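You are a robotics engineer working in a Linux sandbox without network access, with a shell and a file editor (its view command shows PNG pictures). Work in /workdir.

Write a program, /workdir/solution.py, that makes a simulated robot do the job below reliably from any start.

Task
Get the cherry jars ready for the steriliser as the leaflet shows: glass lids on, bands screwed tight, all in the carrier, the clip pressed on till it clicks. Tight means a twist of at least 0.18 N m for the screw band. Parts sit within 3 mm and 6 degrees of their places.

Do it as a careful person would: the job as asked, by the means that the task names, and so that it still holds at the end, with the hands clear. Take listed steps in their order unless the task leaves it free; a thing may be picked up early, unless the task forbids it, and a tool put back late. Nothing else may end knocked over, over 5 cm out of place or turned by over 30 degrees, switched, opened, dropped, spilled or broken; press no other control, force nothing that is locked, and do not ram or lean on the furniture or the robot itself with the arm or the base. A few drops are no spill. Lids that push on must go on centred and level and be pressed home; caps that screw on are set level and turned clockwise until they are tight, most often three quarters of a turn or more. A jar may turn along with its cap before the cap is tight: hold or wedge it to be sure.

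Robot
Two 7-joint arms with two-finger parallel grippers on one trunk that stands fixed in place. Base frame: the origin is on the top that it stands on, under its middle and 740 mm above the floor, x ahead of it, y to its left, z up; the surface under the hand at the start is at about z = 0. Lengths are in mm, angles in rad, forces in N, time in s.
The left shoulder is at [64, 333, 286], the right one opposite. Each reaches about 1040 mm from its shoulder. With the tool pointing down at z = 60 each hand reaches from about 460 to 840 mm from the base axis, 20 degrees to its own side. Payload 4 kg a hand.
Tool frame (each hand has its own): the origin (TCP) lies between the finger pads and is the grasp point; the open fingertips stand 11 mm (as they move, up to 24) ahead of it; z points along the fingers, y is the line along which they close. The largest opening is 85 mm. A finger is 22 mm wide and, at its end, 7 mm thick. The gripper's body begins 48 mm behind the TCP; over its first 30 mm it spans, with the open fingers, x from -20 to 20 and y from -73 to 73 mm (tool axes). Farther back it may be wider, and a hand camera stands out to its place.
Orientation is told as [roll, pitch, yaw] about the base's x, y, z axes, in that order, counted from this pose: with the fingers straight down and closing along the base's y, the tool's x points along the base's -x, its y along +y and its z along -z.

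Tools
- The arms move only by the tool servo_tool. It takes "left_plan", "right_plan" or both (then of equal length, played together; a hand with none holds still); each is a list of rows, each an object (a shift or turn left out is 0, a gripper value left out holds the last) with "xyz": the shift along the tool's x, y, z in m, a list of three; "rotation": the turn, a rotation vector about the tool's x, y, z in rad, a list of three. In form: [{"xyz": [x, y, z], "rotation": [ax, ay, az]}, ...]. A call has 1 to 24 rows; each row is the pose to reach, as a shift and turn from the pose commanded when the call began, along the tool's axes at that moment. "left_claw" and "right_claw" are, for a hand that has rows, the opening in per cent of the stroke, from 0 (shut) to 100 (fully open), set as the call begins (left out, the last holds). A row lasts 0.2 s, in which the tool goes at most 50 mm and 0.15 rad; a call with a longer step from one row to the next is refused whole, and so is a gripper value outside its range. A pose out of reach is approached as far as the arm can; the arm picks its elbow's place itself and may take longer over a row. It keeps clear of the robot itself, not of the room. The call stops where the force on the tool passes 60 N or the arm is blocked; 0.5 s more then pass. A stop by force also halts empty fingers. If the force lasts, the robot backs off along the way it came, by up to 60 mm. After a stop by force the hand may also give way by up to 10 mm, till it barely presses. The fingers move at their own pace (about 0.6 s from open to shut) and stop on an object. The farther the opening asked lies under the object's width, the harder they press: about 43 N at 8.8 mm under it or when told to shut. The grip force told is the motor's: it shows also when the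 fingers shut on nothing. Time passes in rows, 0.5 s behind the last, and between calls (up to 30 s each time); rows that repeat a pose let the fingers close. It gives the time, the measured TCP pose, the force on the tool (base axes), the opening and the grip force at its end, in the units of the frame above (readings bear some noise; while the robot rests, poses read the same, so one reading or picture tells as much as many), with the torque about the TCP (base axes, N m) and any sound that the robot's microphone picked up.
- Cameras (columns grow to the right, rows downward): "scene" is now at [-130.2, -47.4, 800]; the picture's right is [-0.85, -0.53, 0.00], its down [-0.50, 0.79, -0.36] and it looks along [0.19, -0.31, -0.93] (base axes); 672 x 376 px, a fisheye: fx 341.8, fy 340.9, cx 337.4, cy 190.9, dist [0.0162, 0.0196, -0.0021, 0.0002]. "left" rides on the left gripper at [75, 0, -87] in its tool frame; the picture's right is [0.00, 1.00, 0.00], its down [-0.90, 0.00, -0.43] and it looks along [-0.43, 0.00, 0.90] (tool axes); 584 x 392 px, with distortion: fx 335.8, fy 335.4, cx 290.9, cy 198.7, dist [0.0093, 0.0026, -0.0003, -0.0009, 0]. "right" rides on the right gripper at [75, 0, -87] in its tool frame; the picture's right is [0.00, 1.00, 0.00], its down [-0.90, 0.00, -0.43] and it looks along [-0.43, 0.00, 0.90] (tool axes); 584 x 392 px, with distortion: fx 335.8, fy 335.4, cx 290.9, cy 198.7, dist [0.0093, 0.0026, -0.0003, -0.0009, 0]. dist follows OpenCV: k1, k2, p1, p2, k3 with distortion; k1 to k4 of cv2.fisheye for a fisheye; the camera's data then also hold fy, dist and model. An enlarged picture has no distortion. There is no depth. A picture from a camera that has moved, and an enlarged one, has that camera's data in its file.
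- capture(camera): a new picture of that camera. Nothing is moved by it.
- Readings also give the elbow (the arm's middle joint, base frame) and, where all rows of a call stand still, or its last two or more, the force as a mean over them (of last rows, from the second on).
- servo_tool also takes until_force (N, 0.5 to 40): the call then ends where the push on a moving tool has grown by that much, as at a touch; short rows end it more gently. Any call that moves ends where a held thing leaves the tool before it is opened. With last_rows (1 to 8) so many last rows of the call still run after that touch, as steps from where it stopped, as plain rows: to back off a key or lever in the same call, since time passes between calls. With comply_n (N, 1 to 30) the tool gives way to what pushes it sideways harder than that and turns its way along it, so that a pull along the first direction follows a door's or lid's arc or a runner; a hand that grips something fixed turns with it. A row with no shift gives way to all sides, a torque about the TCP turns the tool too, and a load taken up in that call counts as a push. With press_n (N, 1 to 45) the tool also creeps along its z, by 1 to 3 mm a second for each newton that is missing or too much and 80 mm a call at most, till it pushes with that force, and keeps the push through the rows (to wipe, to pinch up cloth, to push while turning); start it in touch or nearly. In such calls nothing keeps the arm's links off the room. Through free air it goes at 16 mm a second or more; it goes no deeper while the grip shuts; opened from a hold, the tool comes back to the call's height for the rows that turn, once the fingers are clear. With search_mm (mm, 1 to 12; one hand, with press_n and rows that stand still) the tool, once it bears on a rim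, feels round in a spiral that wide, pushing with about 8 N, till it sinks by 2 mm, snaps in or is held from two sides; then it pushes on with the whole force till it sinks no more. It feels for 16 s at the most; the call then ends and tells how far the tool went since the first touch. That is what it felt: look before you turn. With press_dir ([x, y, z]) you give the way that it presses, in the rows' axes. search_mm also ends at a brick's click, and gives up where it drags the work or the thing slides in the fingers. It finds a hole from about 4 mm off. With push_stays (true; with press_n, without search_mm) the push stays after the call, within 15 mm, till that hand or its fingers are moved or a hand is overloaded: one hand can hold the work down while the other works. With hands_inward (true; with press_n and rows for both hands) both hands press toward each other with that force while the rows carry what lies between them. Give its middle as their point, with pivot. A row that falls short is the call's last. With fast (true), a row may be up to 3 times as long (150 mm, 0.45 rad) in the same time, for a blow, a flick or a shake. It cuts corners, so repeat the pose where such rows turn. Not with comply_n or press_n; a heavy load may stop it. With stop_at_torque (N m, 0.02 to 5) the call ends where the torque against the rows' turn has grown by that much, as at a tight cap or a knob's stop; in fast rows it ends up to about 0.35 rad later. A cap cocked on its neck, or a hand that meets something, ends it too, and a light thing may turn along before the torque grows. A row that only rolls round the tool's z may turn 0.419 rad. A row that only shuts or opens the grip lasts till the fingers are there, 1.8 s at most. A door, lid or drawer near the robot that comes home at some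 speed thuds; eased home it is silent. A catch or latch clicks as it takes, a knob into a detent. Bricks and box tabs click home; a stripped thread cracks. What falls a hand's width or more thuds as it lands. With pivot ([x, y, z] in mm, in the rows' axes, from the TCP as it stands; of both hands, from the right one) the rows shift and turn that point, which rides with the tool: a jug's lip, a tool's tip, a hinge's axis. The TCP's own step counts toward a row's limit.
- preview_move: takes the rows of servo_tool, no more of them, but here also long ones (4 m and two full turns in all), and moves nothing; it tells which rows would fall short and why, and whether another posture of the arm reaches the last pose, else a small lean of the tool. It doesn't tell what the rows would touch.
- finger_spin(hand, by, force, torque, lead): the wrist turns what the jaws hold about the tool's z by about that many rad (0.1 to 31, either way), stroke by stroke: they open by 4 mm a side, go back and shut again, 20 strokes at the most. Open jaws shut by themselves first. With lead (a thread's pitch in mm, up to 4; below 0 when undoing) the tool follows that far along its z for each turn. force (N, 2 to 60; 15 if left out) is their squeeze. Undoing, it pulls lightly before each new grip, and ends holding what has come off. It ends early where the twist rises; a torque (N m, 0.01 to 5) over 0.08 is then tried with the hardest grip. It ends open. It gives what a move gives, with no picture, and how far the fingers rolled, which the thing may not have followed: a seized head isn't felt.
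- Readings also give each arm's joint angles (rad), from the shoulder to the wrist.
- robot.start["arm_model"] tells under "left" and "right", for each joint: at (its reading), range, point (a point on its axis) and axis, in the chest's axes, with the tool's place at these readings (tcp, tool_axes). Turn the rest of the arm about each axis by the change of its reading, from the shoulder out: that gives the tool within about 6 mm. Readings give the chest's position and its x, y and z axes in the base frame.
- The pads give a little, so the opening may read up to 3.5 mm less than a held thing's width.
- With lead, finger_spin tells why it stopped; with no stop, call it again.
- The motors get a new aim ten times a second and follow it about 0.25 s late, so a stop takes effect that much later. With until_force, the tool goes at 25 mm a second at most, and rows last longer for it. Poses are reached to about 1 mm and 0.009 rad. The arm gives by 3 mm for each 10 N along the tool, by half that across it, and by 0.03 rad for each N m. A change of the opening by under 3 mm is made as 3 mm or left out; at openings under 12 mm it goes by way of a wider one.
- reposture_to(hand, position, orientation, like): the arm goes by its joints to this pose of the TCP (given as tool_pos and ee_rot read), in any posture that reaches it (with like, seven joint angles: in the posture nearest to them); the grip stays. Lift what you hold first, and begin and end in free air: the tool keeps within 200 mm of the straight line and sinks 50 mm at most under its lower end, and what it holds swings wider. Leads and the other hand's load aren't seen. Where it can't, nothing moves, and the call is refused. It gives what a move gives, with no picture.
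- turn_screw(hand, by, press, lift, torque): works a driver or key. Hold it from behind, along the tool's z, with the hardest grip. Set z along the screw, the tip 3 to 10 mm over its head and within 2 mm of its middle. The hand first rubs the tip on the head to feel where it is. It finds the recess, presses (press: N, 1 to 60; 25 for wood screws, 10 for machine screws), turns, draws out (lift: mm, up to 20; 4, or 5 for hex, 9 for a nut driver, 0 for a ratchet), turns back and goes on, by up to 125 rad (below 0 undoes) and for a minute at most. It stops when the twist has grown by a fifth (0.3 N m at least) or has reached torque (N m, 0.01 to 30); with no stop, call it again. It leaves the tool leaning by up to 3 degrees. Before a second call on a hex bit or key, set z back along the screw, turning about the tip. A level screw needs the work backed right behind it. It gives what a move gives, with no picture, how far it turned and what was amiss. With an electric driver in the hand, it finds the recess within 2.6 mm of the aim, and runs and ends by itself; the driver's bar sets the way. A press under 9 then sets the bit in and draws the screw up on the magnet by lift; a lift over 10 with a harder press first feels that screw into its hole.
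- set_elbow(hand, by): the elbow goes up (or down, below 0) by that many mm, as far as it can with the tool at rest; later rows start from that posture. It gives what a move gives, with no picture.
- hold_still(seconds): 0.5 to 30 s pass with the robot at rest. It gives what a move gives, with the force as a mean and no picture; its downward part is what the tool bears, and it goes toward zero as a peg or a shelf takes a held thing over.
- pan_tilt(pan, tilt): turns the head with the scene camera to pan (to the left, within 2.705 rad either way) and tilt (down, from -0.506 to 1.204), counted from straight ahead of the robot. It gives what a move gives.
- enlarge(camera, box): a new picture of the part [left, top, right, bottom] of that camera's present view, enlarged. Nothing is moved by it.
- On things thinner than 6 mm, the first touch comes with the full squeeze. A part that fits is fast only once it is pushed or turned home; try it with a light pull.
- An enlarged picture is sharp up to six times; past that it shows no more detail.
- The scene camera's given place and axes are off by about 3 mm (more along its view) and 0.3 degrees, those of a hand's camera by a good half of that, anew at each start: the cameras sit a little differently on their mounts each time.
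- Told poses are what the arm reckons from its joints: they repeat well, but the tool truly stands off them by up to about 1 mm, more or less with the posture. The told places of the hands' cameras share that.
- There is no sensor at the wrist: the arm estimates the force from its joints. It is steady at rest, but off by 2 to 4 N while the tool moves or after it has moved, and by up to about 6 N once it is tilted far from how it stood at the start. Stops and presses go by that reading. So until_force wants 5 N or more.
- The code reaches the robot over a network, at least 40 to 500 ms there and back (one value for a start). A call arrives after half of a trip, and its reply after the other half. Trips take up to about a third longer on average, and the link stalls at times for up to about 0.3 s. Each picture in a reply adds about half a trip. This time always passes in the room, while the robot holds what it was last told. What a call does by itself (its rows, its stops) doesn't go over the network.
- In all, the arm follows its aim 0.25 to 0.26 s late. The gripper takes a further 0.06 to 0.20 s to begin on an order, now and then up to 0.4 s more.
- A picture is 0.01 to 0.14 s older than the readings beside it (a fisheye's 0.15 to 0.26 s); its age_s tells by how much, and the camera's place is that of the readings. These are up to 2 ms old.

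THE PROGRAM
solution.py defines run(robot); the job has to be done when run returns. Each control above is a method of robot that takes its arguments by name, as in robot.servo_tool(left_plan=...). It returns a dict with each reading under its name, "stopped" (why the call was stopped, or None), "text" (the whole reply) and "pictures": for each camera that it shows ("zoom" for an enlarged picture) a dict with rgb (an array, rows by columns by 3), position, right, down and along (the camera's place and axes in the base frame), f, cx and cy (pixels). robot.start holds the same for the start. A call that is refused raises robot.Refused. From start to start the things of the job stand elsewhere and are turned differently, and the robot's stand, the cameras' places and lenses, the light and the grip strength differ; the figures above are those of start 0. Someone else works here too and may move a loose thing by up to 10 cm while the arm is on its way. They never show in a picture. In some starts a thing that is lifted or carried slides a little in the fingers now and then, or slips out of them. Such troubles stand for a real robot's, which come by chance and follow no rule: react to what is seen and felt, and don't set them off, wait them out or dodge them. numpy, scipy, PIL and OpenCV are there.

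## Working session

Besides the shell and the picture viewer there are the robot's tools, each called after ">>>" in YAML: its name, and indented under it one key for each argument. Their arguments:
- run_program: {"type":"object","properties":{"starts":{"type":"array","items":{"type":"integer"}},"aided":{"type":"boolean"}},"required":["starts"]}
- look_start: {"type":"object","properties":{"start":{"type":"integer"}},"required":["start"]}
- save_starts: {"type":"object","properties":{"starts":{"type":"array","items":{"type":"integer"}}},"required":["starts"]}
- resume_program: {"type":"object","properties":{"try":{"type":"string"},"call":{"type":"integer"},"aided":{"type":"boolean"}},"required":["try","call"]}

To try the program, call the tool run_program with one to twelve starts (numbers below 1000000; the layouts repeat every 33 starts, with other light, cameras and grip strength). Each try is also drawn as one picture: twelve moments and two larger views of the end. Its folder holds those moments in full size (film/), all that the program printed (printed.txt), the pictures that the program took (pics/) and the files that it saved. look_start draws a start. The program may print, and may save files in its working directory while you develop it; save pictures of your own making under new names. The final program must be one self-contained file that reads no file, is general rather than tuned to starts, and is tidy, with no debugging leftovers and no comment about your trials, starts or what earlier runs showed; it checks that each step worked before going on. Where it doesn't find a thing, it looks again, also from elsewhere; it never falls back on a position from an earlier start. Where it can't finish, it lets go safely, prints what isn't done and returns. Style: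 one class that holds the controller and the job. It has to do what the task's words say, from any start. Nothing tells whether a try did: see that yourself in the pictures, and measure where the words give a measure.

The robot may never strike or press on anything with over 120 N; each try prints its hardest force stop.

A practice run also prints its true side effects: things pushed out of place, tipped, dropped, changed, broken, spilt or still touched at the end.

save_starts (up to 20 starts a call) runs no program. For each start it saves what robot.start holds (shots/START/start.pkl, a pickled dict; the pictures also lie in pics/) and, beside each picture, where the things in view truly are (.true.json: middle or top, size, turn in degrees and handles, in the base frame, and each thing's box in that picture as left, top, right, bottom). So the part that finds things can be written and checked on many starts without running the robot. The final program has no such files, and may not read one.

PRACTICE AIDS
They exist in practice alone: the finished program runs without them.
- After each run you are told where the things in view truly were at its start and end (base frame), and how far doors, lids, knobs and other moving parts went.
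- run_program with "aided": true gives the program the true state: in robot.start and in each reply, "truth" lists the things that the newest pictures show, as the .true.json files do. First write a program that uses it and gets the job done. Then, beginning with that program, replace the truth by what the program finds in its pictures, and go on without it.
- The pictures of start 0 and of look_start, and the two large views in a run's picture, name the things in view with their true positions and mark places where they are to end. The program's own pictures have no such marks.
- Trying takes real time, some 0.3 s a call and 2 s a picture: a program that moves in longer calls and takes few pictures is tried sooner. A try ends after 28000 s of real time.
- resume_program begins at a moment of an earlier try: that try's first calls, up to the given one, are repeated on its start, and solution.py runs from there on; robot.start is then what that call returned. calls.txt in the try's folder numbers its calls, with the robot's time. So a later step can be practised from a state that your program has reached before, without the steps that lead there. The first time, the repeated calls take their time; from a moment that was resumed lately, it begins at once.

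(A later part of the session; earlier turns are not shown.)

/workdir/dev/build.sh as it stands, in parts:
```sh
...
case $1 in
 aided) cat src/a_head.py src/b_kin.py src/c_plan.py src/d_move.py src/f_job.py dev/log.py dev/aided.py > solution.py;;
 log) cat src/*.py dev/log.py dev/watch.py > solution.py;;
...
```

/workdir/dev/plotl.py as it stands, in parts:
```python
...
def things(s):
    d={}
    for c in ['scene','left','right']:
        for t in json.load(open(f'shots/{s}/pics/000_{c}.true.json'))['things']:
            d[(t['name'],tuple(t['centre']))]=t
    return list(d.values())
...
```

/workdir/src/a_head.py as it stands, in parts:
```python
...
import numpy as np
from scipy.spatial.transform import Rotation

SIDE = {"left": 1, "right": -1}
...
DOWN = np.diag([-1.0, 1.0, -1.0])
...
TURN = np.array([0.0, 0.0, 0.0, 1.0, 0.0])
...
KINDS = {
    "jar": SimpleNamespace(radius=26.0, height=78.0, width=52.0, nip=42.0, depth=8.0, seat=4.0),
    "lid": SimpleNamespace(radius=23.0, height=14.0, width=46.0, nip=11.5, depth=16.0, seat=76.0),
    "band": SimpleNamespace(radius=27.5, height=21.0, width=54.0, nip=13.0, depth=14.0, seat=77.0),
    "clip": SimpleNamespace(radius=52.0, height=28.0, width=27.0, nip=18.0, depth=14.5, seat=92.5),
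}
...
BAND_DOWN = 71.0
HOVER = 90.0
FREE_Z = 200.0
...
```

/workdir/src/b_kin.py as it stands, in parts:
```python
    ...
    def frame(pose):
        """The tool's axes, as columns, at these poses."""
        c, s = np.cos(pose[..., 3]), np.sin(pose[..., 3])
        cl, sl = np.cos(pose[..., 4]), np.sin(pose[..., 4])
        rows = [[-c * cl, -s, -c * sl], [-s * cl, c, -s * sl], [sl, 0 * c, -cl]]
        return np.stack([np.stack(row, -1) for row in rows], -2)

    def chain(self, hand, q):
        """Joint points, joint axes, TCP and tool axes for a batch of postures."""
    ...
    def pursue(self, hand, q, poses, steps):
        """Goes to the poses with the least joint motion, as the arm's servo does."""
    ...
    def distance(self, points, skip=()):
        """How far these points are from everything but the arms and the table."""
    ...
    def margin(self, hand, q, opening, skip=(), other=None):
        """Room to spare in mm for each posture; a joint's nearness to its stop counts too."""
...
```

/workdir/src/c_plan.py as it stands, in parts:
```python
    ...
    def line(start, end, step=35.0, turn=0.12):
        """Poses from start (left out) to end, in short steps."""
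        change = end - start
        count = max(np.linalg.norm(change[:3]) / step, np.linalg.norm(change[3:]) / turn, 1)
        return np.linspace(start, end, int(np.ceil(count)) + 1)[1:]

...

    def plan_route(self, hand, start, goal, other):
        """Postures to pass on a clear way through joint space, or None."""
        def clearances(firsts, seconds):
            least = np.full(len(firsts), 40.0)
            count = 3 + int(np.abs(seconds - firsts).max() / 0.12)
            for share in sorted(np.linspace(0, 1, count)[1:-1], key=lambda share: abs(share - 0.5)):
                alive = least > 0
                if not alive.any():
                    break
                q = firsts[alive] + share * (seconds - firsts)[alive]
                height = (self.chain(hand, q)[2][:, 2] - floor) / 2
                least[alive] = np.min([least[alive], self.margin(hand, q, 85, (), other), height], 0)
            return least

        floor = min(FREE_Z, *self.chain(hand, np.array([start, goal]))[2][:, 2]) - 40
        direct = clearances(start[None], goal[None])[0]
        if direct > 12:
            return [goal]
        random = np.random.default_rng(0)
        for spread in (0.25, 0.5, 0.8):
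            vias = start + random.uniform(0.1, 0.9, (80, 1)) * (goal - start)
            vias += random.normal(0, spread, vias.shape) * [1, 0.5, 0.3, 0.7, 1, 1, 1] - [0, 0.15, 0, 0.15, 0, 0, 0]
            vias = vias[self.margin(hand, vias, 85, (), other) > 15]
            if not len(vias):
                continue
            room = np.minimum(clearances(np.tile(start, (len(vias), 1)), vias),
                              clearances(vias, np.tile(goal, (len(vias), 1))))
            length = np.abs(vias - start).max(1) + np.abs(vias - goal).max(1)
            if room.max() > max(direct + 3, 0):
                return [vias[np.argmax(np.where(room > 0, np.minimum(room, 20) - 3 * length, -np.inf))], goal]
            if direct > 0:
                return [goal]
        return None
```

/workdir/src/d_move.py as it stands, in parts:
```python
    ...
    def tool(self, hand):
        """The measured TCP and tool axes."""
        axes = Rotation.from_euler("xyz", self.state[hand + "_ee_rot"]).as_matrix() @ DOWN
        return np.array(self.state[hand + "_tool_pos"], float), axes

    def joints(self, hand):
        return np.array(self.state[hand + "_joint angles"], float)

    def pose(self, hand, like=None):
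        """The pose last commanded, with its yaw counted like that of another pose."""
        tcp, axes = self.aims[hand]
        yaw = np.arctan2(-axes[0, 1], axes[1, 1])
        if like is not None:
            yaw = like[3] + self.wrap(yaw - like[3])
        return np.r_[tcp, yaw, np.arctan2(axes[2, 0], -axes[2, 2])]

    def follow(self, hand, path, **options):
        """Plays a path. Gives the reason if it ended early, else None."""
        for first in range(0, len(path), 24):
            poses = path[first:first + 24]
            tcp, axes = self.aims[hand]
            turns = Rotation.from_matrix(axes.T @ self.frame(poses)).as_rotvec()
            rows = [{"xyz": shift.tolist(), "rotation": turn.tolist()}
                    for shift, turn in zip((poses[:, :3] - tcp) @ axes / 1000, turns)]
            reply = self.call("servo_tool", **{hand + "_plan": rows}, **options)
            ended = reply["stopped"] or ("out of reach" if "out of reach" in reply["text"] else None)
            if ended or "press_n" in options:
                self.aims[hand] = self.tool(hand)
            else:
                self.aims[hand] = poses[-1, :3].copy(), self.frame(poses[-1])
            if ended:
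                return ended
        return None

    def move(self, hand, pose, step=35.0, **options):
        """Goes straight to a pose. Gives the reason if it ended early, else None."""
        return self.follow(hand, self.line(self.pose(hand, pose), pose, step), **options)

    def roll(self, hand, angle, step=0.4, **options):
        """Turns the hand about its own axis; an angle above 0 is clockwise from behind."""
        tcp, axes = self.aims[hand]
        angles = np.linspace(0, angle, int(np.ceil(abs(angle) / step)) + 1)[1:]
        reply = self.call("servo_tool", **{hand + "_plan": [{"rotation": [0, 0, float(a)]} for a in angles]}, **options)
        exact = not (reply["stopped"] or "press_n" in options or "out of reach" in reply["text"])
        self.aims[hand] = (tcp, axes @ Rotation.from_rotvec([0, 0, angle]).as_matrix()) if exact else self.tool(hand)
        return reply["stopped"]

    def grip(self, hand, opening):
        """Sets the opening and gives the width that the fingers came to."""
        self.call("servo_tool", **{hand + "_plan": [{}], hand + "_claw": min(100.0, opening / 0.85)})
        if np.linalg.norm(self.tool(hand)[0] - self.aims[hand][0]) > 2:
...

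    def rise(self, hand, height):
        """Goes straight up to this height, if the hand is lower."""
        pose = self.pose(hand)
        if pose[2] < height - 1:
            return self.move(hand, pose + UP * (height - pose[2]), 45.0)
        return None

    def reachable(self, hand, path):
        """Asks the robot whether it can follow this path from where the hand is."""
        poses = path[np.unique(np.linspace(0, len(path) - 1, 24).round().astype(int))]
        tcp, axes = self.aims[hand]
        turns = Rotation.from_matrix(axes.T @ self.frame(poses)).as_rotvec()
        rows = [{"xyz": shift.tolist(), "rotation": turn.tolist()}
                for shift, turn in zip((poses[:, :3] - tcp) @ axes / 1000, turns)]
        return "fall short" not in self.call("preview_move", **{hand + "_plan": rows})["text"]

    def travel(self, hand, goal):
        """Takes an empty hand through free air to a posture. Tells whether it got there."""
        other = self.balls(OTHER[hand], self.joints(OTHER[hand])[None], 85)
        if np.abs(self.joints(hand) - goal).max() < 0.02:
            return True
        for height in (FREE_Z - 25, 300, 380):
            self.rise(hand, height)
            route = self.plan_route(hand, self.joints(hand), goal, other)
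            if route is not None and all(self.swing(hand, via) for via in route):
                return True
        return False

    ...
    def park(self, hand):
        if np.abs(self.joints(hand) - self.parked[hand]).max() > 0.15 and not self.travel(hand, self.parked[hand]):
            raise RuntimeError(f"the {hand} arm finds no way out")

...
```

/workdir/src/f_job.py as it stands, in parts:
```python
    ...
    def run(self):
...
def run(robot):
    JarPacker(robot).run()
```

```bash
cd /workdir && cat > dev/mock.py <<'E'
"""kinematic mock: runs the whole job with truth perception; reports plans, routes, least margins"""
import sys,time,pickle,json; sys.path.insert(0,'/workdir/dev')
exec(''.join(open(f'/workdir/src/{n}.py').read() for n in('a_head','b_kin','c_plan','d_move','f_job')))
from plotl import things
NM={'cherry jar':'jar','glass lid':'lid','screw band':'band','spring clip':'clip'}
class Mock(JarPacker):
    def __init__(j,s,seed=0):
        st=pickle.load(open(f'/workdir/shots/{s}/start.pkl','rb')); super().__init__(SimpleNamespace(start=st,Refused=KeyError)); j.out=[]; j.t=0; j.nrep=0; j.rng=np.random.default_rng(seed)
        for h in SIDE: j.aims[h]=tuple(v[0] for v in j.chain(h,j.joints(h)[None])[2:]); j.setq(h,j.joints(h))
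        for t in things(s):
            c=np.array(t['centre']); a=np.radians(t['yaw'])
            if t['name'] in NM: j.loose.append(SimpleNamespace(kind=NM[t['name']],at=np.r_[c[:2],0]))
            if t['name']=='jar carrier':
                if seed: a=j.rng.uniform(0,7)
                j.carrier=np.r_[c[:2],a+np.pi/2]
                for k,r in enumerate(j.rings): b=a+np.pi/2+k*2*np.pi/3; r.at=c[:2]+47.5*np.array([np.cos(b),np.sin(b)])
            if t['name']=='jar leaflet':
                f=a+np.pi/2; d=np.array([np.cos(f),np.sin(f)]); j.leaflets.append((*(c[:2]-96.5*d),f)); j.leaflets.append((*(c[:2]-96.5*d+790*np.array([-d[1],d[0]])),f))
        if s==5: j.loose.append(SimpleNamespace(kind='lid',at=np.array([182,-445,0.])))
        if s==27: j.loose.append(SimpleNamespace(kind='lid',at=np.array([270,-609,0.])))
        if seed:
            for p in j.loose:
                for _ in range(20):
                    n=p.at+np.r_[j.rng.uniform(-60,60,2),0]
                    if j.distance(n[None]+[0,0,5],[p])[0]>KINDS[p.kind].radius+12: p.at=n; break
    def setq(j,h,q):
        _,_,p,R=j.chain(h,q[None]); j.state.update({h+'_joint angles':q,h+'_tool_pos':p[0],h+'_ee_rot':Rotation.from_matrix(R[0]@DOWN).as_euler('xyz')})
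    def call(j,c,**a):
        r={'stopped':None,'text':'','pictures':{k:None for k in('left','right','scene')}}
        if c=='reposture_to': j.t+=2+2*np.abs(j.joints(a['hand'])-a['like']).max(); j.nrep+=1; j.setq(a['hand'],np.array(a['like']))
        if c=='servo_tool':
            h='left' if 'left_plan' in a else 'right'; p,R=j.aims[h]; q=j.joints(h)[None]; last=(np.zeros(3),np.eye(3))
            for row in a[h+'_plan']:
                d=np.array(row.get('xyz',[0,0,0]))*1000; T=Rotation.from_rotvec(row.get('rotation',[0,0,0])).as_matrix(); w=Rotation.from_matrix(last[1].T@T).as_rotvec()
                assert np.linalg.norm(d-last[0])<=50.01 and (np.linalg.norm(w)<=0.15 or (np.linalg.norm(d-last[0])<1e-3 and np.abs(w[:2]).max()<1e-4 and abs(w[2])<0.419)),('step',d-last[0],w); last=(d,T)
                A=R@T; q,e=j.pursue(h,q,np.r_[p+R@d,np.arctan2(-A[0,1],A[1,1]),np.arctan2(A[2,0],-A[2,2])][None],4); j.t+=0.2
                lim=j.arms[h].limits
                if e[0]>0.02 or (q<lim[:,0]).any() or (q>lim[:,1]).any(): j.out.append('LIMIT:'+sys._getframe(2).f_code.co_name+sys._getframe(3).f_code.co_name); break
            j.t+=0.8; j.setq(h,q[0])
            if h+'_claw' in a: j.state[h+'_width']=a[h+'_claw']*.85 or j.w
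            if 'stop_at_torque' in a: r['stopped']='torque'
        return r
    def on_table(j,p): return np.ones(len(p),bool)
    def survey(j):
        for h in SIDE: j.park(h)
    def find_loose(j,pic,part): j.w=KINDS[part.kind].width; return part.at
    def find_held(j,pic,hand,name):
        k=KINDS[name]; p,R=j.tool(hand); return p+R[:,2]*k.depth-[0,0,k.nip+3*abs(j.pose(hand)[4])]
    def find_top(j,pic,ring): return np.r_[ring.at,77]
    def find_goal(j,pic,goal,name): return goal.foot
    def check_put(j,*a): return True
    def take(j,p,part):
        j.out.append(('~' if p.goal.foot[2]==0 else '')+f'{part.kind[0]}{p.hand[0].upper()}'+(f'{p.take[4]:+.1f}' if p.take[4] else '')+(f'h{p.path[:,2].max():.0f}' if p.path[:,2].max()>215 else '')); return super().take(p,part)
    def plan_twists(j,ring):
        for p in super().plan_twists(ring):
            j.out.append(f'T{p.top.hand[0]}{p.top.half if p.top.half!=.8 else ""}:{np.round(p.shift).astype(int).tolist() if p.shift[0] else p.shift[2]}'); yield p
    def plan_route(j,*a):
        r=super().plan_route(*a)
        if r is None: j.out.append('noroute')
        elif len(r)>1: j.out.append('via')
        return r
if __name__=='__main__':
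    for s in map(int,sys.argv[1:]):
        t0=time.time(); j=Mock(s%33,s//33); j.run(); print(s,' '.join(j.out),f'| {j.t:.0f}s rep{j.nrep} cpu{time.time()-t0:.0f}',flush=True)
E
cat > dev/mockall.sh <<'E'
#!/bin/bash
cd /workdir; export OMP_NUM_THREADS=1; a=${1:-0}; b=${2:-32}
(python dev/mock.py $(seq $a 2 $b) > /tmp/a.txt 2>&1 &  python dev/mock.py $(seq $((a+1)) 2 $b) > /tmp/b.txt 2>&1; wait); cat /tmp/a.txt /tmp/b.txt
E
export OMP_NUM_THREADS=1; python dev/mock.py 16 3 0
```

```text
Not finished: the second hand finds no way to a jar.
16 jR jR jL lL lR lR-0.2 bR bR bL Tr:0 noroute noroute noroute | 328s rep24 cpu6
Not finished: the second hand finds no way to a jar.
3 jL jR jR-0.2 lL lR lL bL bL bR Tl:0 via via Tr:0 via via Tr:0 noroute noroute noroute | 557s rep47 cpu7
Not finished: the second hand finds no way to a jar.
0 via jL jL via jLh350 lL via lR lR bR bR bR Tl:105 via via via Tl:0 noroute noroute noroute | 419s rep29 cpu7
```

```bash
cd /workdir && python - <<'E'
s=open('src/c_plan.py').read()
s=s[:s.index("    def plan_route")]+'''    def plan_route(self, hand, start, goal, other):
        """Postures to pass on a clear way through joint space, or None."""
        def room(q):
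            return np.minimum(self.margin(hand, q, 85, (), other), self.chain(hand, q)[2][:, 2] - floor)

        def penalty(a, b):
            least = room(np.linspace(a, b, 3 + int(np.abs(b - a).max() / 0.08))[1:-1]).min()
            return 1e6 if least <= 0 else max(0.0, 15 - least) / 5

        floor = min(FREE_Z, *self.chain(hand, np.array([start, goal]))[2][:, 2]) - 40
        if penalty(start, goal) < 1:
            return [goal]
        random = np.random.default_rng(0)
        nodes = start + random.uniform(-0.1, 1.1, (500, 7)) * (goal - start)
        nodes += random.normal([0, -0.15, 0, -0.15, 0, 0, 0], [0.3, 0.25, 0.1, 0.3, 0.3, 0.3, 0.2], nodes.shape)
        nodes = np.vstack([start, goal, nodes[room(nodes) > 25][:150]])
        costs = 1 + np.linalg.norm((nodes[:, None] - nodes) * [1.5, 1.5, 1, 1.2, 0.7, 0.7, 0.3], axis=2) ** 1.3
        checked = set()
        for _ in range(400):
            total, before = dijkstra(costs, indices=1, return_predecessors=True)
            if total[0] >= 1e6:
                break
            way = [0]
            while way[-1] != 1:
                way.append(before[way[-1]])
            fresh = [edge for edge in itertools.pairwise(way) if edge not in checked]
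            if not fresh:
                return list(nodes[way[1:]])
            for a, b in fresh:
                checked.add((a, b))
                costs[a, b] = costs[b, a] = costs[a, b] + penalty(nodes[a], nodes[b])
        return None

'''
open('src/c_plan.py','w').write(s)
s=open('src/a_head.py').read()
s=s.replace("from scipy.spatial","from scipy.sparse.csgraph import dijkstra\nfrom scipy.spatial")
open('src/a_head.py','w').write(s)
s=open('src/d_move.py').read()
a=s.index("    def follow("); b=s.index("    def move(")
s=s[:a]+'''    def rows(self, hand, poses):
        """Poses as the rows that the robot takes."""
        tcp, axes = self.aims[hand]
        turns = Rotation.from_matrix(axes.T @ self.frame(poses)).as_rotvec()
        return [{"xyz": shift.tolist(), "rotation": turn.tolist()}
                for shift, turn in zip((poses[:, :3] - tcp) @ axes / 1000, turns)]

    def follow(self, hand, path, **options):
        """Plays a path and keeps track of the pose commanded. Gives the reason if it ended early."""
        for first in range(0, len(path), 24):
            poses = path[first:first + 24]
            reply = self.call("servo_tool", **{hand + "_plan": self.rows(hand, poses)}, **options)
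            ended = reply["stopped"] or ("out of reach" if "out of reach" in reply["text"] else None)
            tcp, axes = self.tool(hand)
            if ended:
                self.aims[hand] = tcp, axes
                return ended
            aim = poses[-1, :3].copy()
            if "press_n" in options:
                aim[2] = tcp[2] - GIVE * options["press_n"]
            elif np.linalg.norm(tcp - aim) > 2.5 and np.linalg.norm(self.state[hand + "_force"]) < 6:
                aim = tcp
            self.aims[hand] = aim, self.frame(poses[-1])
        return None

'''+s[b:]
a=s.index("    def roll("); b=s.index("    def rise(")
s=s[:a]+'''    def roll(self, hand, angle, step=0.4, **options):
        """Turns an upright hand about its own axis; an angle above 0 is clockwise from above."""
        pose = self.pose(hand)
        path = self.line(pose, pose - TURN * angle, turn=step if abs(pose[4]) < 1e-6 else min(step, 0.12))
        return self.follow(hand, path, **options)

    def grip(self, hand, opening):
        """Sets the opening and gives the width that the fingers came to."""
        self.call("servo_tool", **{hand + "_plan": [{}], hand + "_claw": min(100.0, opening / 0.85)})
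        return self.state[hand + "_width"]

'''+s[b:]
a=s.index("        tcp, axes = self.aims[hand]\n        turns",s.index("def reachable")); b=s.index("    def travel(")
s=s[:a]+'''        return "fall short" not in self.call("preview_move", **{hand + "_plan": self.rows(hand, poses)})["text"]

'''+s[b:]
open('src/d_move.py','w').write(s)
s=open('src/a_head.py').read()
s=s.replace("HOVER = 90.0","GIVE = 0.33\nHOVER = 90.0")
open('src/a_head.py','w').write(s)
E
bash dev/mockall.sh
```

```text
Not finished: the second hand finds no way to a jar.
0 via jL jL via jLh350 lL via lR lR bR bR bR Tl:105 via via via Tl:0 noroute noroute noroute | 422s rep28 cpu9
Not finished: the second hand finds no way to a jar.
2 jR jR jR lL-0.2 lR lR bL bL bL+0.3 Tr:0 via via Tl:0 noroute noroute noroute | 452s rep37 cpu6
Not finished: the second hand finds no way to a jar.
4 via jR jR-0.2 ~jL-0.6h280 jL lL via lR+0.2 lR-0.3 bR via bL via bR Tr:105 noroute noroute noroute | 370s rep25 cpu9
Not finished: the second hand finds no way to a jar.
6 jR jR jL lL lL-0.2 via lR bR bL-0.2 bL Tr:0 via noroute noroute noroute | 357s rep25 cpu6
Not finished: the second hand finds no way to a jar.
8 jR+0.2 jR-0.3 jL lL lL lL bL bL bR Tl:0 via via Tr:0 via via Tr:0 noroute noroute noroute | 528s rep40 cpu9
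Not finished: the second hand finds no way to a jar.
10 via jR jR-0.2 jL lL lL lL bL bL bL Tr:0 via via Tr:0 via via Tr:0 noroute noroute noroute | 503s rep34 cpu9
Not finished: the second hand finds no way to a jar.
12 jR jR jR lR lR-0.2 lL-0.3 bL bR bR-0.2 Tr:0 via via Tl:0 noroute noroute noroute | 416s rep29 cpu7
Not finished: the left arm finds no way out.
14 LIMIT:moverise noroute noroute noroute | 2s rep0 cpu1
Not finished: the second hand finds no way to a jar.
16 jR jR jL lL lR lR-0.2 bR bR bL Tr:0 noroute noroute noroute | 328s rep24 cpu6
Not finished: the second hand finds no way to a jar.
18 jL jR jR lR lR-0.2 lR bL+0.2 bR bR Tr:0 via via Tr:0 noroute noroute noroute | 415s rep30 cpu8
Not finished: the second hand finds no way to a jar.
20 jR jR jR via lL lL-0.2 lL-0.2 bL bR bR Tr:0 via via Tl:50 noroute noroute noroute | 428s rep30 cpu8
Not finished: the second hand finds no way to a jar.
22 jL jR jL lL lL lL bL bL-0.2 bR Tr:50 via via Tr:0 via via Tr:0 noroute noroute noroute | 529s rep34 cpu10
Not finished: the second hand finds no way to a jar.
24 jR jR jR lL lL-0.2 lL+0.3 bL bR bR Tl:50 via via Tr:0 via via Tl:0 noroute noroute noroute | 554s rep45 cpu9
Not finished: the second hand finds no way to a jar.
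26 jR jL jL lL lL lL bL bL bL Tr:0 via via Tr:0 noroute noroute noroute | 403s rep27 cpu7
Not finished: the second hand finds no way to a jar.
28 jL jL jL lL lL lL-0.2 bL+0.2 bR ~bR-0.6 bL Tr:0 noroute noroute noroute | 352s rep23 cpu6
Not finished: the second hand finds no way to a jar.
30 jL jL jL-0.2 lL lL lL bR bR bL-0.3 Tr:0 via via Tl:0 noroute noroute noroute | 441s rep33 cpu7
Not finished: the second hand finds no way to a jar.
32 jR jR jR lR lR lR bL bL bL Tl:50 via via Tl:0 noroute noroute noroute | 410s rep25 cpu8
Not finished: the second hand finds no way to a jar.
1 LIMIT:moverise via jR jR jR lL-0.2 lL lL+0.2 bL bL bR Tl:0 via via Tr:0 via via Tr:0 noroute noroute noroute | 539s rep39 cpu8
Not finished: the second hand finds no way to a jar.
3 jL jR jR-0.2 lL lR lL bL bL bR Tl:0 via via Tr:0 via via Tr:0 noroute noroute noroute | 561s rep48 cpu9
Not finished: the second hand finds no way to a jar.
5 jR jR jR lL lL lL+0.3 bL-0.2 bL bR Tl:0 noroute noroute noroute | 319s rep22 cpu6
Not finished: the second hand finds no way to a jar.
7 via jR jR-0.2 jL-0.3h351 via lR lR-0.2 lR bR via bL bL+0.3 Tr0.6:50 via via via Tr:0 noroute noroute noroute | 481s rep35 cpu9
Not finished: the second hand finds no way to a jar.
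9 via jR jR jR lR lL lL+0.2 bL bL bR Tr:105 via via Tr:0 via via Tr:0 noroute noroute noroute | 511s rep34 cpu10
Not finished: the second hand finds no way to a jar.
11 via jL jL via jR via lL via lR lR bR bR-0.2 bR Tl:105 via via via Tl:0 noroute noroute noroute | 446s rep32 cpu9
Not finished: the left arm finds no way out.
13 LIMIT:moverise noroute noroute noroute | 3s rep0 cpu1
Not finished: the second hand finds no way to a jar.
15 via jL jL jL via lR-0.2 lR lR via bL via bR bR Tl0.6:0 via via via Tl:105 noroute noroute noroute | 446s rep33 cpu11
17 via jR jR jL lL lL lR bR bL bL-0.3 Tl:0 via via Tr:0 via via Tl:105 via via cL | 641s rep52 cpu10
Not finished: a jar is out of reach.
19 jR via jR+0.2h280 | 76s rep7 cpu3
Not finished: the second hand finds no way to a jar.
21 jR jL jR lR lL lL+0.3 bR bL bR Tl:0 via via Tr:0 via via Tl:0 noroute noroute noroute | 589s rep54 cpu9
Not finished: the second hand finds no way to a jar.
23 jR jR jR-0.2 lR lR via lL+0.2 bR bL bL Tr:50 via via Tl:0 noroute noroute noroute | 460s rep36 cpu9
Not finished: the second hand finds no way to a jar.
25 via jR jR jR-0.2 lR lL lL-0.2 bL bR bR Tl:0 via via Tl:0 noroute noroute noroute | 442s rep30 cpu7
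Not finished: the second hand finds no way to a jar.
27 via jL jL-0.2 via ~jR via jL via lL+0.2 via lR-0.3 ~lR via lL bL via bR-0.3 via bL+0.3 Tl:0 via via Tl:0 noroute noroute noroute | 529s rep47 cpu9
Not finished: the second hand finds no way to a jar.
29 jR jR jR lR lR-0.2 lR bL bR bL-0.2 Tl:0 via via Tr:0 via via Tr:0 noroute noroute noroute | 544s rep40 cpu8
Not finished: the second hand finds no way to a jar.
31 jR jR jR lL lL lL-0.3 bL bL bR+0.2 Tl:0 via via Tl:0 noroute noroute noroute | 447s rep30 cpu7
```

```bash
cd /workdir && ls -la . src dev && wc -l src/* dev/*.py
```

```text
.:
total 80
drwxr-xr-x  8 agent agent  4096 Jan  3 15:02 .
drwxr-xr-x 22 root  root   4096 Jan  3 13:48 ..
drwxr-xr-x  2 agent agent  4096 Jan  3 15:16 dev
drwxr-xr-x  2 agent agent  4096 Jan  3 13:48 pics
drwxr-xr-x 33 agent agent  4096 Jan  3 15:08 runs
drwxr-xr-x 35 agent agent  4096 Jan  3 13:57 shots
-rw-r--r--  1 agent agent 42826 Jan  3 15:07 solution.py
drwxr-xr-x  2 agent agent  4096 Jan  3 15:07 src
drwxr-xr-x  3 agent agent  4096 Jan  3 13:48 start0

dev:
total 3152
drwxr-xr-x 2 agent agent   4096 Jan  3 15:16 .
drwxr-xr-x 8 agent agent   4096 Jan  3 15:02 ..
-rw-r--r-- 1 agent agent   2859 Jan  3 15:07 aided.py
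-rw-r--r-- 1 agent agent    353 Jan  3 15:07 build.sh
-rw-r--r-- 1 agent agent   2091 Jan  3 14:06 grid.py
-rw-r--r-- 1 agent agent    555 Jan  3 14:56 hs.py
-rw-r--r-- 1 agent agent 123344 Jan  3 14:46 lay.png
-rw-r--r-- 1 agent agent   5648 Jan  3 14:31 lib.py
-rw-r--r-- 1 agent agent   2487 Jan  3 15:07 log.py
-rw-r--r-- 1 agent agent 754026 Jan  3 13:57 m0.jpg
-rw-r--r-- 1 agent agent 796536 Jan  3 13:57 m1.jpg
-rw-r--r-- 1 agent agent 790353 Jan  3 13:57 m2.jpg
-rw-r--r-- 1 agent agent 560600 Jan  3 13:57 m3.jpg
-rwxr-xr-x 1 agent agent     61 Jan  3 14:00 mk.sh
-rw-r--r-- 1 agent agent   4619 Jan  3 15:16 mock.py
-rw-r--r-- 1 agent agent    221 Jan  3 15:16 mockall.sh
-rw-r--r-- 1 agent agent    547 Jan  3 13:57 mont.py
-rw-r--r-- 1 agent agent    583 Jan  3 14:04 pinv.py
-rw-r--r-- 1 agent agent   1650 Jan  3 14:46 plotl.py
-rw-r--r-- 1 agent agent 117698 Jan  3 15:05 t.jpg
-rw-r--r-- 1 agent agent    653 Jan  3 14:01 tile.py
-rw-r--r-- 1 agent agent   2834 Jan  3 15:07 tplan.py

src:
total 56
drwxr-xr-x 2 agent agent  4096 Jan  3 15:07 .
drwxr-xr-x 8 agent agent  4096 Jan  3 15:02 ..
-rw-r--r-- 1 agent agent  2764 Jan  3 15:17 a_head.py
-rw-r--r-- 1 agent agent  8992 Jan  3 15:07 b_kin.py
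-rw-r--r-- 1 agent agent 12586 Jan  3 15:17 c_plan.py
-rw-r--r-- 1 agent agent  5886 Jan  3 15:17 d_move.py
-rw-r--r-- 1 agent agent  6793 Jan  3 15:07 f_job.py
   69 src/a_head.py
  153 src/b_kin.py
  213 src/c_plan.py
  122 src/d_move.py
  154 src/f_job.py
   47 dev/aided.py
   29 dev/grid.py
    8 dev/hs.py
   99 dev/lib.py
   39 dev/log.py
   64 dev/mock.py
   12 dev/mont.py
   11 dev/pinv.py
   32 dev/plotl.py
   10 dev/tile.py
   42 dev/tplan.py
 1104 total
```

```bash
cd /workdir && cat src/a_head.py src/b_kin.py
```

```text
"""Gets the cherry jars ready for the steriliser.

The order is the leaflet's: jars into the carrier's rings, glass lids on, bands
screwed tight, clip pressed onto the post. Lengths are in mm, angles in rad.
A pose is (x, y, z, yaw, lean): the fingers always close along a level line, and
the hand may lean about that line.
"""
import itertools
from types import SimpleNamespace

import cv2
import numpy as np
from scipy.sparse.csgraph import dijkstra
from scipy.spatial.transform import Rotation

SIDE = {"left": 1, "right": -1}
OTHER = {"left": "right", "right": "left"}
DOWN = np.diag([-1.0, 1.0, -1.0])
UP = np.array([0.0, 0.0, 1.0, 0.0, 0.0])
TURN = np.array([0.0, 0.0, 0.0, 1.0, 0.0])
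YAWS = np.arange(24) * np.pi / 12

# nip: height of the grip above the part's foot; depth: how far ahead of the TCP that lies;
# seat: height of the part's foot once it is set on its place.
KINDS = {
    "jar": SimpleNamespace(radius=26.0, height=78.0, width=52.0, nip=42.0, depth=8.0, seat=4.0),
    "lid": SimpleNamespace(radius=23.0, height=14.0, width=46.0, nip=11.5, depth=16.0, seat=76.0),
    "band": SimpleNamespace(radius=27.5, height=21.0, width=54.0, nip=13.0, depth=14.0, seat=77.0),
    "clip": SimpleNamespace(radius=52.0, height=28.0, width=27.0, nip=18.0, depth=14.5, seat=92.5),
}
RING_ORBIT = 47.5
BAND_DOWN = 71.0
GIVE = 0.33
HOVER = 90.0
FREE_Z = 200.0
TIGHT_STROKE = 0.25

# The rigid part of a hand as balls in its tool frame: x, y, z, radius.
HAND_BALLS = np.array(
    [(0, y, -68, 21) for y in (-12, 12)]
    + [(0, 0, z, 39) for z in (-115, -150, -190, -230, -270)]
    + [(-41, y, z, 14) for y in (-8, 8) for z in (-91, -110)]
    + [(81, y, -101, 19) for y in (-8, 8)]
    + [(55, y, -155, 25) for y in (-26, 0, 26)]
    + [(52, 0, -118, 15), (0, 0, -309, 52)], float)
# The camera mast's bracket, pole and head as rods: one end, the other end, radius.
MAST_RODS = [((5, 0, 135), (-140, 0, 150), 40), ((-45, 0, 150), (-165, 0, 750), 32),
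             ((-120, -40, 790), (-120, 40, 790), 70)]
MAST_FOOT = (-30, 0, 52, 120)
LEAFLET = SimpleNamespace(half=210.0, depth=193.0, height=265.0, slant=0.47)
FURNITURE_TOP = 300.0


class JarPacker:
    """The controller and the job."""

    def __init__(self, robot):
        self.robot = robot
        self.state = dict(robot.start)
        self.arms = {hand: self.read_arm(robot.start["arm_model"][hand]) for hand in SIDE}
        self.parked = {hand: self.posture(hand, self.park_pose(hand)[None])[0] for hand in SIDE}
        self.aims = {hand: self.tool(hand) for hand in SIDE}
        self.busy = None
        self.loose = []
        self.leaflets = []
        self.clutter = []
        self.carrier = None
        self.rings = [SimpleNamespace(at=None, holds=[], tight=False) for _ in range(3)]

    # ------------------------------------------------------------------ kinematics

    def read_arm(self, model):
        """The arm's joints in the base frame."""
        chest = np.array(self.state["chest position"], float)
        points = np.array(model["point"], float) + chest
        axes = np.array(model["axis"], float)
        axes /= np.linalg.norm(axes, axis=1, keepdims=True)
        return SimpleNamespace(
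            points=points, axes=axes, skew=np.cross(np.eye(3)[None], axes[:, None]),
            at=np.array(model["at"], float), limits=np.array(model["range"], float),
            tcp=np.array(model["tcp"]) + chest,
            tool=Rotation.from_matrix(np.array(model["tool_axes"]).T).as_matrix(),
            shoulder=np.r_[points[0, :2], points[1, 2]], links=(420.8, 314.3, 309.5))

    @staticmethod
    def wrap(angle):
        return (angle + np.pi) % (2 * np.pi) - np.pi

    @staticmethod
    def frame(pose):
        """The tool's axes, as columns, at these poses."""
        c, s = np.cos(pose[..., 3]), np.sin(pose[..., 3])
        cl, sl = np.cos(pose[..., 4]), np.sin(pose[..., 4])
        rows = [[-c * cl, -s, -c * sl], [-s * cl, c, -s * sl], [sl, 0 * c, -cl]]
        return np.stack([np.stack(row, -1) for row in rows], -2)

    def chain(self, hand, q):
        """Joint points, joint axes, TCP and tool axes for a batch of postures."""
        arm = self.arms[hand]
        turn, shift = np.tile(np.eye(3), (len(q), 1, 1)), np.zeros((len(q), 3))
        points, axes = [], []
        for point, axis, skew, angle in zip(arm.points, arm.axes, arm.skew, (q - arm.at).T):
            points.append(turn @ point + shift)
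            axes.append(turn @ axis)
            angle = angle[:, None, None]
            turn = turn @ (np.eye(3) + np.sin(angle) * skew + (1 - np.cos(angle)) * (skew @ skew))
            shift = points[-1] - turn @ point
        return np.stack(points, 1), np.stack(axes, 1), turn @ arm.tcp + shift, turn @ arm.tool

    def pursue(self, hand, q, poses, steps):
        """Goes to the poses with the least joint motion, as the arm's servo does."""
        wanted = self.frame(poses)
        for _ in range(steps):
            points, axes, tcp, tool = self.chain(hand, q)
            error = np.c_[(poses[:, :3] - tcp) / 300, np.cross(tool, wanted, axis=1).sum(2) / 2]
            jac = np.concatenate([np.cross(axes, tcp[:, None] - points) / 300, axes], 2)
            gram = jac.transpose(0, 2, 1) @ jac + 1e-4 * np.eye(6)
            q = q + np.clip((jac @ np.linalg.solve(gram, error[..., None]))[..., 0], -0.4, 0.4)
        return q, np.linalg.norm(error, axis=1)

    def posture(self, hand, poses, bend=1):
        """Elbow-up postures for these poses, with the wrist bent down (1) or up (-1)."""
        arm, side, tool = self.arms[hand], SIDE[hand], self.frame(poses)
        upper, fore, last = arm.links
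        x, y, z = (poses[:, :3] - last * tool[..., 2] - arm.shoulder).T
        cosine = (x * x + y * y + z * z - upper ** 2 - fore ** 2) / (2 * upper * fore)
        elbow, swing = np.arccos(np.clip(cosine, -1, 1)), np.arctan2(y, x)
        pitch = np.arctan2(np.hypot(x, y), z) - np.arctan2(
            fore * np.sin(elbow), upper + fore * np.cos(elbow))
        forearm = Rotation.from_euler("ZY", np.c_[swing, pitch + elbow]).as_matrix()
        m = forearm.transpose(0, 2, 1) @ tool * [-1, -1, 1]
        q = np.c_[-side * swing, pitch, 0 * x, elbow,
                  side * np.arctan2(bend * m[:, 1, 2], bend * m[:, 0, 2]),
                  bend * np.arccos(np.clip(m[:, 2, 2], -1, 1)),
                  side * np.arctan2(bend * m[:, 2, 1], -bend * m[:, 2, 0])]
        return self.pursue(hand, q, poses, 3)[0]

    def park_pose(self, hand, swing=1.12, reach=400.0):
        """Out of the way and in line with the head's view, with the hand's camera looking down."""
        swing *= SIDE[hand]
        place = self.arms[hand].shoulder[:2] + reach * np.array([np.cos(swing), np.sin(swing)])
        return np.r_[place, 430.0, swing + np.pi, 0.0]

    # ------------------------------------------------------------------ clearance

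    def balls(self, hand, q, opening):
        """The hand, forearm and upper arm as balls: centres per posture, and radii."""
        tip = 11 + 13.5 * np.sqrt(max(0.0, 1 - (opening / 85) ** 2))
        pad = opening / 2
        finger = [(x, pad + 6.5, tip - back, 7) for x in (-5, 5) for back in (7, 18, 30)]
        finger += [(0, pad + 16, tip - 47, 16), (0, pad / 2 + 35, tip / 2 - 64, 17), (0, 54, -82, 17)]
        own = np.vstack([finger, np.array(finger) * [1, -1, 1, 1], HAND_BALLS])
        points, _, tcp, tool = self.chain(hand, q)
        share = np.linspace(0.2, 1, 5)[:, None]
        links = [points[:, a, None] * (1 - share) + points[:, b, None] * share for a, b in ((5, 3), (3, 1))]
        centres = np.concatenate([tcp[:, None] + own[:, :3] @ tool.transpose(0, 2, 1)] + links, 1)
        return centres, np.r_[own[:, 3], [48] * 5, [54] * 5]

    def columns(self, skip=()):
        """What stands on the table as upright cylinders with a margin: x, y, radius, top."""
        found = [MAST_FOOT, *self.clutter, *((*arm.shoulder[:2], 56, 290) for arm in self.arms.values())]
        for part in self.loose:
            if not any(part is other for other in skip):
                kind = KINDS[part.kind]
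                found.append((*part.at[:2], kind.radius + 5, part.at[2] + kind.height + 4))
        if self.carrier is not None:
            found += [(*self.carrier[:2], 85, 16), (*self.carrier[:2], 8, 94), (*self.carrier[:2], 5, 115)]
            for ring in self.rings:
                filled = ring.holds and not any(ring is other for other in skip)
                found.append((*ring.at, 29, 84 + 8 * (len(ring.holds) - 1)) if filled else (*ring.at, 31, 25))
        return np.array(found, float)

    def distance(self, points, skip=()):
        """How far these points are from everything but the arms and the table."""
        columns = self.columns(skip)
        x, y, z = (points[..., i, None] for i in range(3))
        aside, above = np.hypot(x - columns[:, 0], y - columns[:, 1]) - columns[:, 2], z - columns[:, 3]
        outside = np.hypot(np.maximum(aside, 0), np.maximum(above, 0))
        least = (outside + np.minimum(np.maximum(aside, above), 0)).min(-1)
        for start, end, radius in MAST_RODS:
            offset, rod = points - start, np.subtract(end, start)
            along = np.clip(offset @ rod / (rod @ rod), 0, 1)
            least = np.minimum(least, np.linalg.norm(offset - along[..., None] * rod, axis=-1) - radius)
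        for x0, y0, facing in self.leaflets:
            c, s = np.cos(facing), np.sin(facing)
            dx, dy, z = points[..., 0] - x0, points[..., 1] - y0, points[..., 2]
            deep, wide = dx * c + dy * s, np.abs(dy * c - dx * s) - LEAFLET.half
            face = z * np.sin(LEAFLET.slant) - deep * np.cos(LEAFLET.slant)
            section = np.max([face, deep - LEAFLET.depth, z - LEAFLET.height], 0)
            beyond = np.maximum(LEAFLET.depth + 10 - deep, z - FURNITURE_TOP)
            least = np.min([least, np.hypot(np.maximum(section, 0), np.maximum(wide, 0)) - 12, beyond], 0)
        return least

    def margin(self, hand, q, opening, skip=(), other=None):
        """Room to spare in mm for each posture; a joint's nearness to its stop counts too."""
        centres, radii = self.balls(hand, q, opening)
        room = (self.distance(centres[:, :-3], skip) - radii[:-3]).min(1)
        room = np.minimum(room, 8 * ((centres[..., 2] - radii)[:, :-10].min(1) - 1))
        theirs, sizes = other or self.balls(OTHER[hand], self.parked[OTHER[hand]][None], 85)
        pairs = ((centres, radii, theirs, sizes + 3),
                 (centres[:, :-11], radii[:-11], centres[:, -5:], radii[-5:] + 8))
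        for first, first_radii, second, second_radii in pairs:
            squares = (first ** 2).sum(-1)[..., None] + (second ** 2).sum(-1)[:, None]
            apart = np.sqrt(np.abs(squares - 2 * first @ second.transpose(0, 2, 1)))
            room = np.minimum(room, (apart - first_radii[:, None] - second_radii).min((1, 2)))
        limits = self.arms[hand].limits
        slack = np.minimum(q - limits[:, 0], limits[:, 1] - q) - [0.1, 0.1, 0.1, 0.05, 0.1, 0.08, 0.1]
        return np.min([room, 200 * slack.min(1), 200 * (q[:, 3] - 0.3)], 0)

    def rehearse(self, hand, q, paths, opening, skip=(), other=None):
        """Plays a batch of paths in the model; gives each one's least margin and last posture."""
        least = np.full(len(paths), 30.0)
        for poses in paths.transpose(1, 0, 2):
            alive = least > 0
            if not alive.any():
                break
            q = q.copy()
            q[alive], error = self.pursue(hand, q[alive], poses[alive], 3)
            room = self.margin(hand, q[alive], opening, skip, other)
            least[alive] = np.minimum(least[alive], np.where(error < 0.02, room, -1))
        return least, q
```

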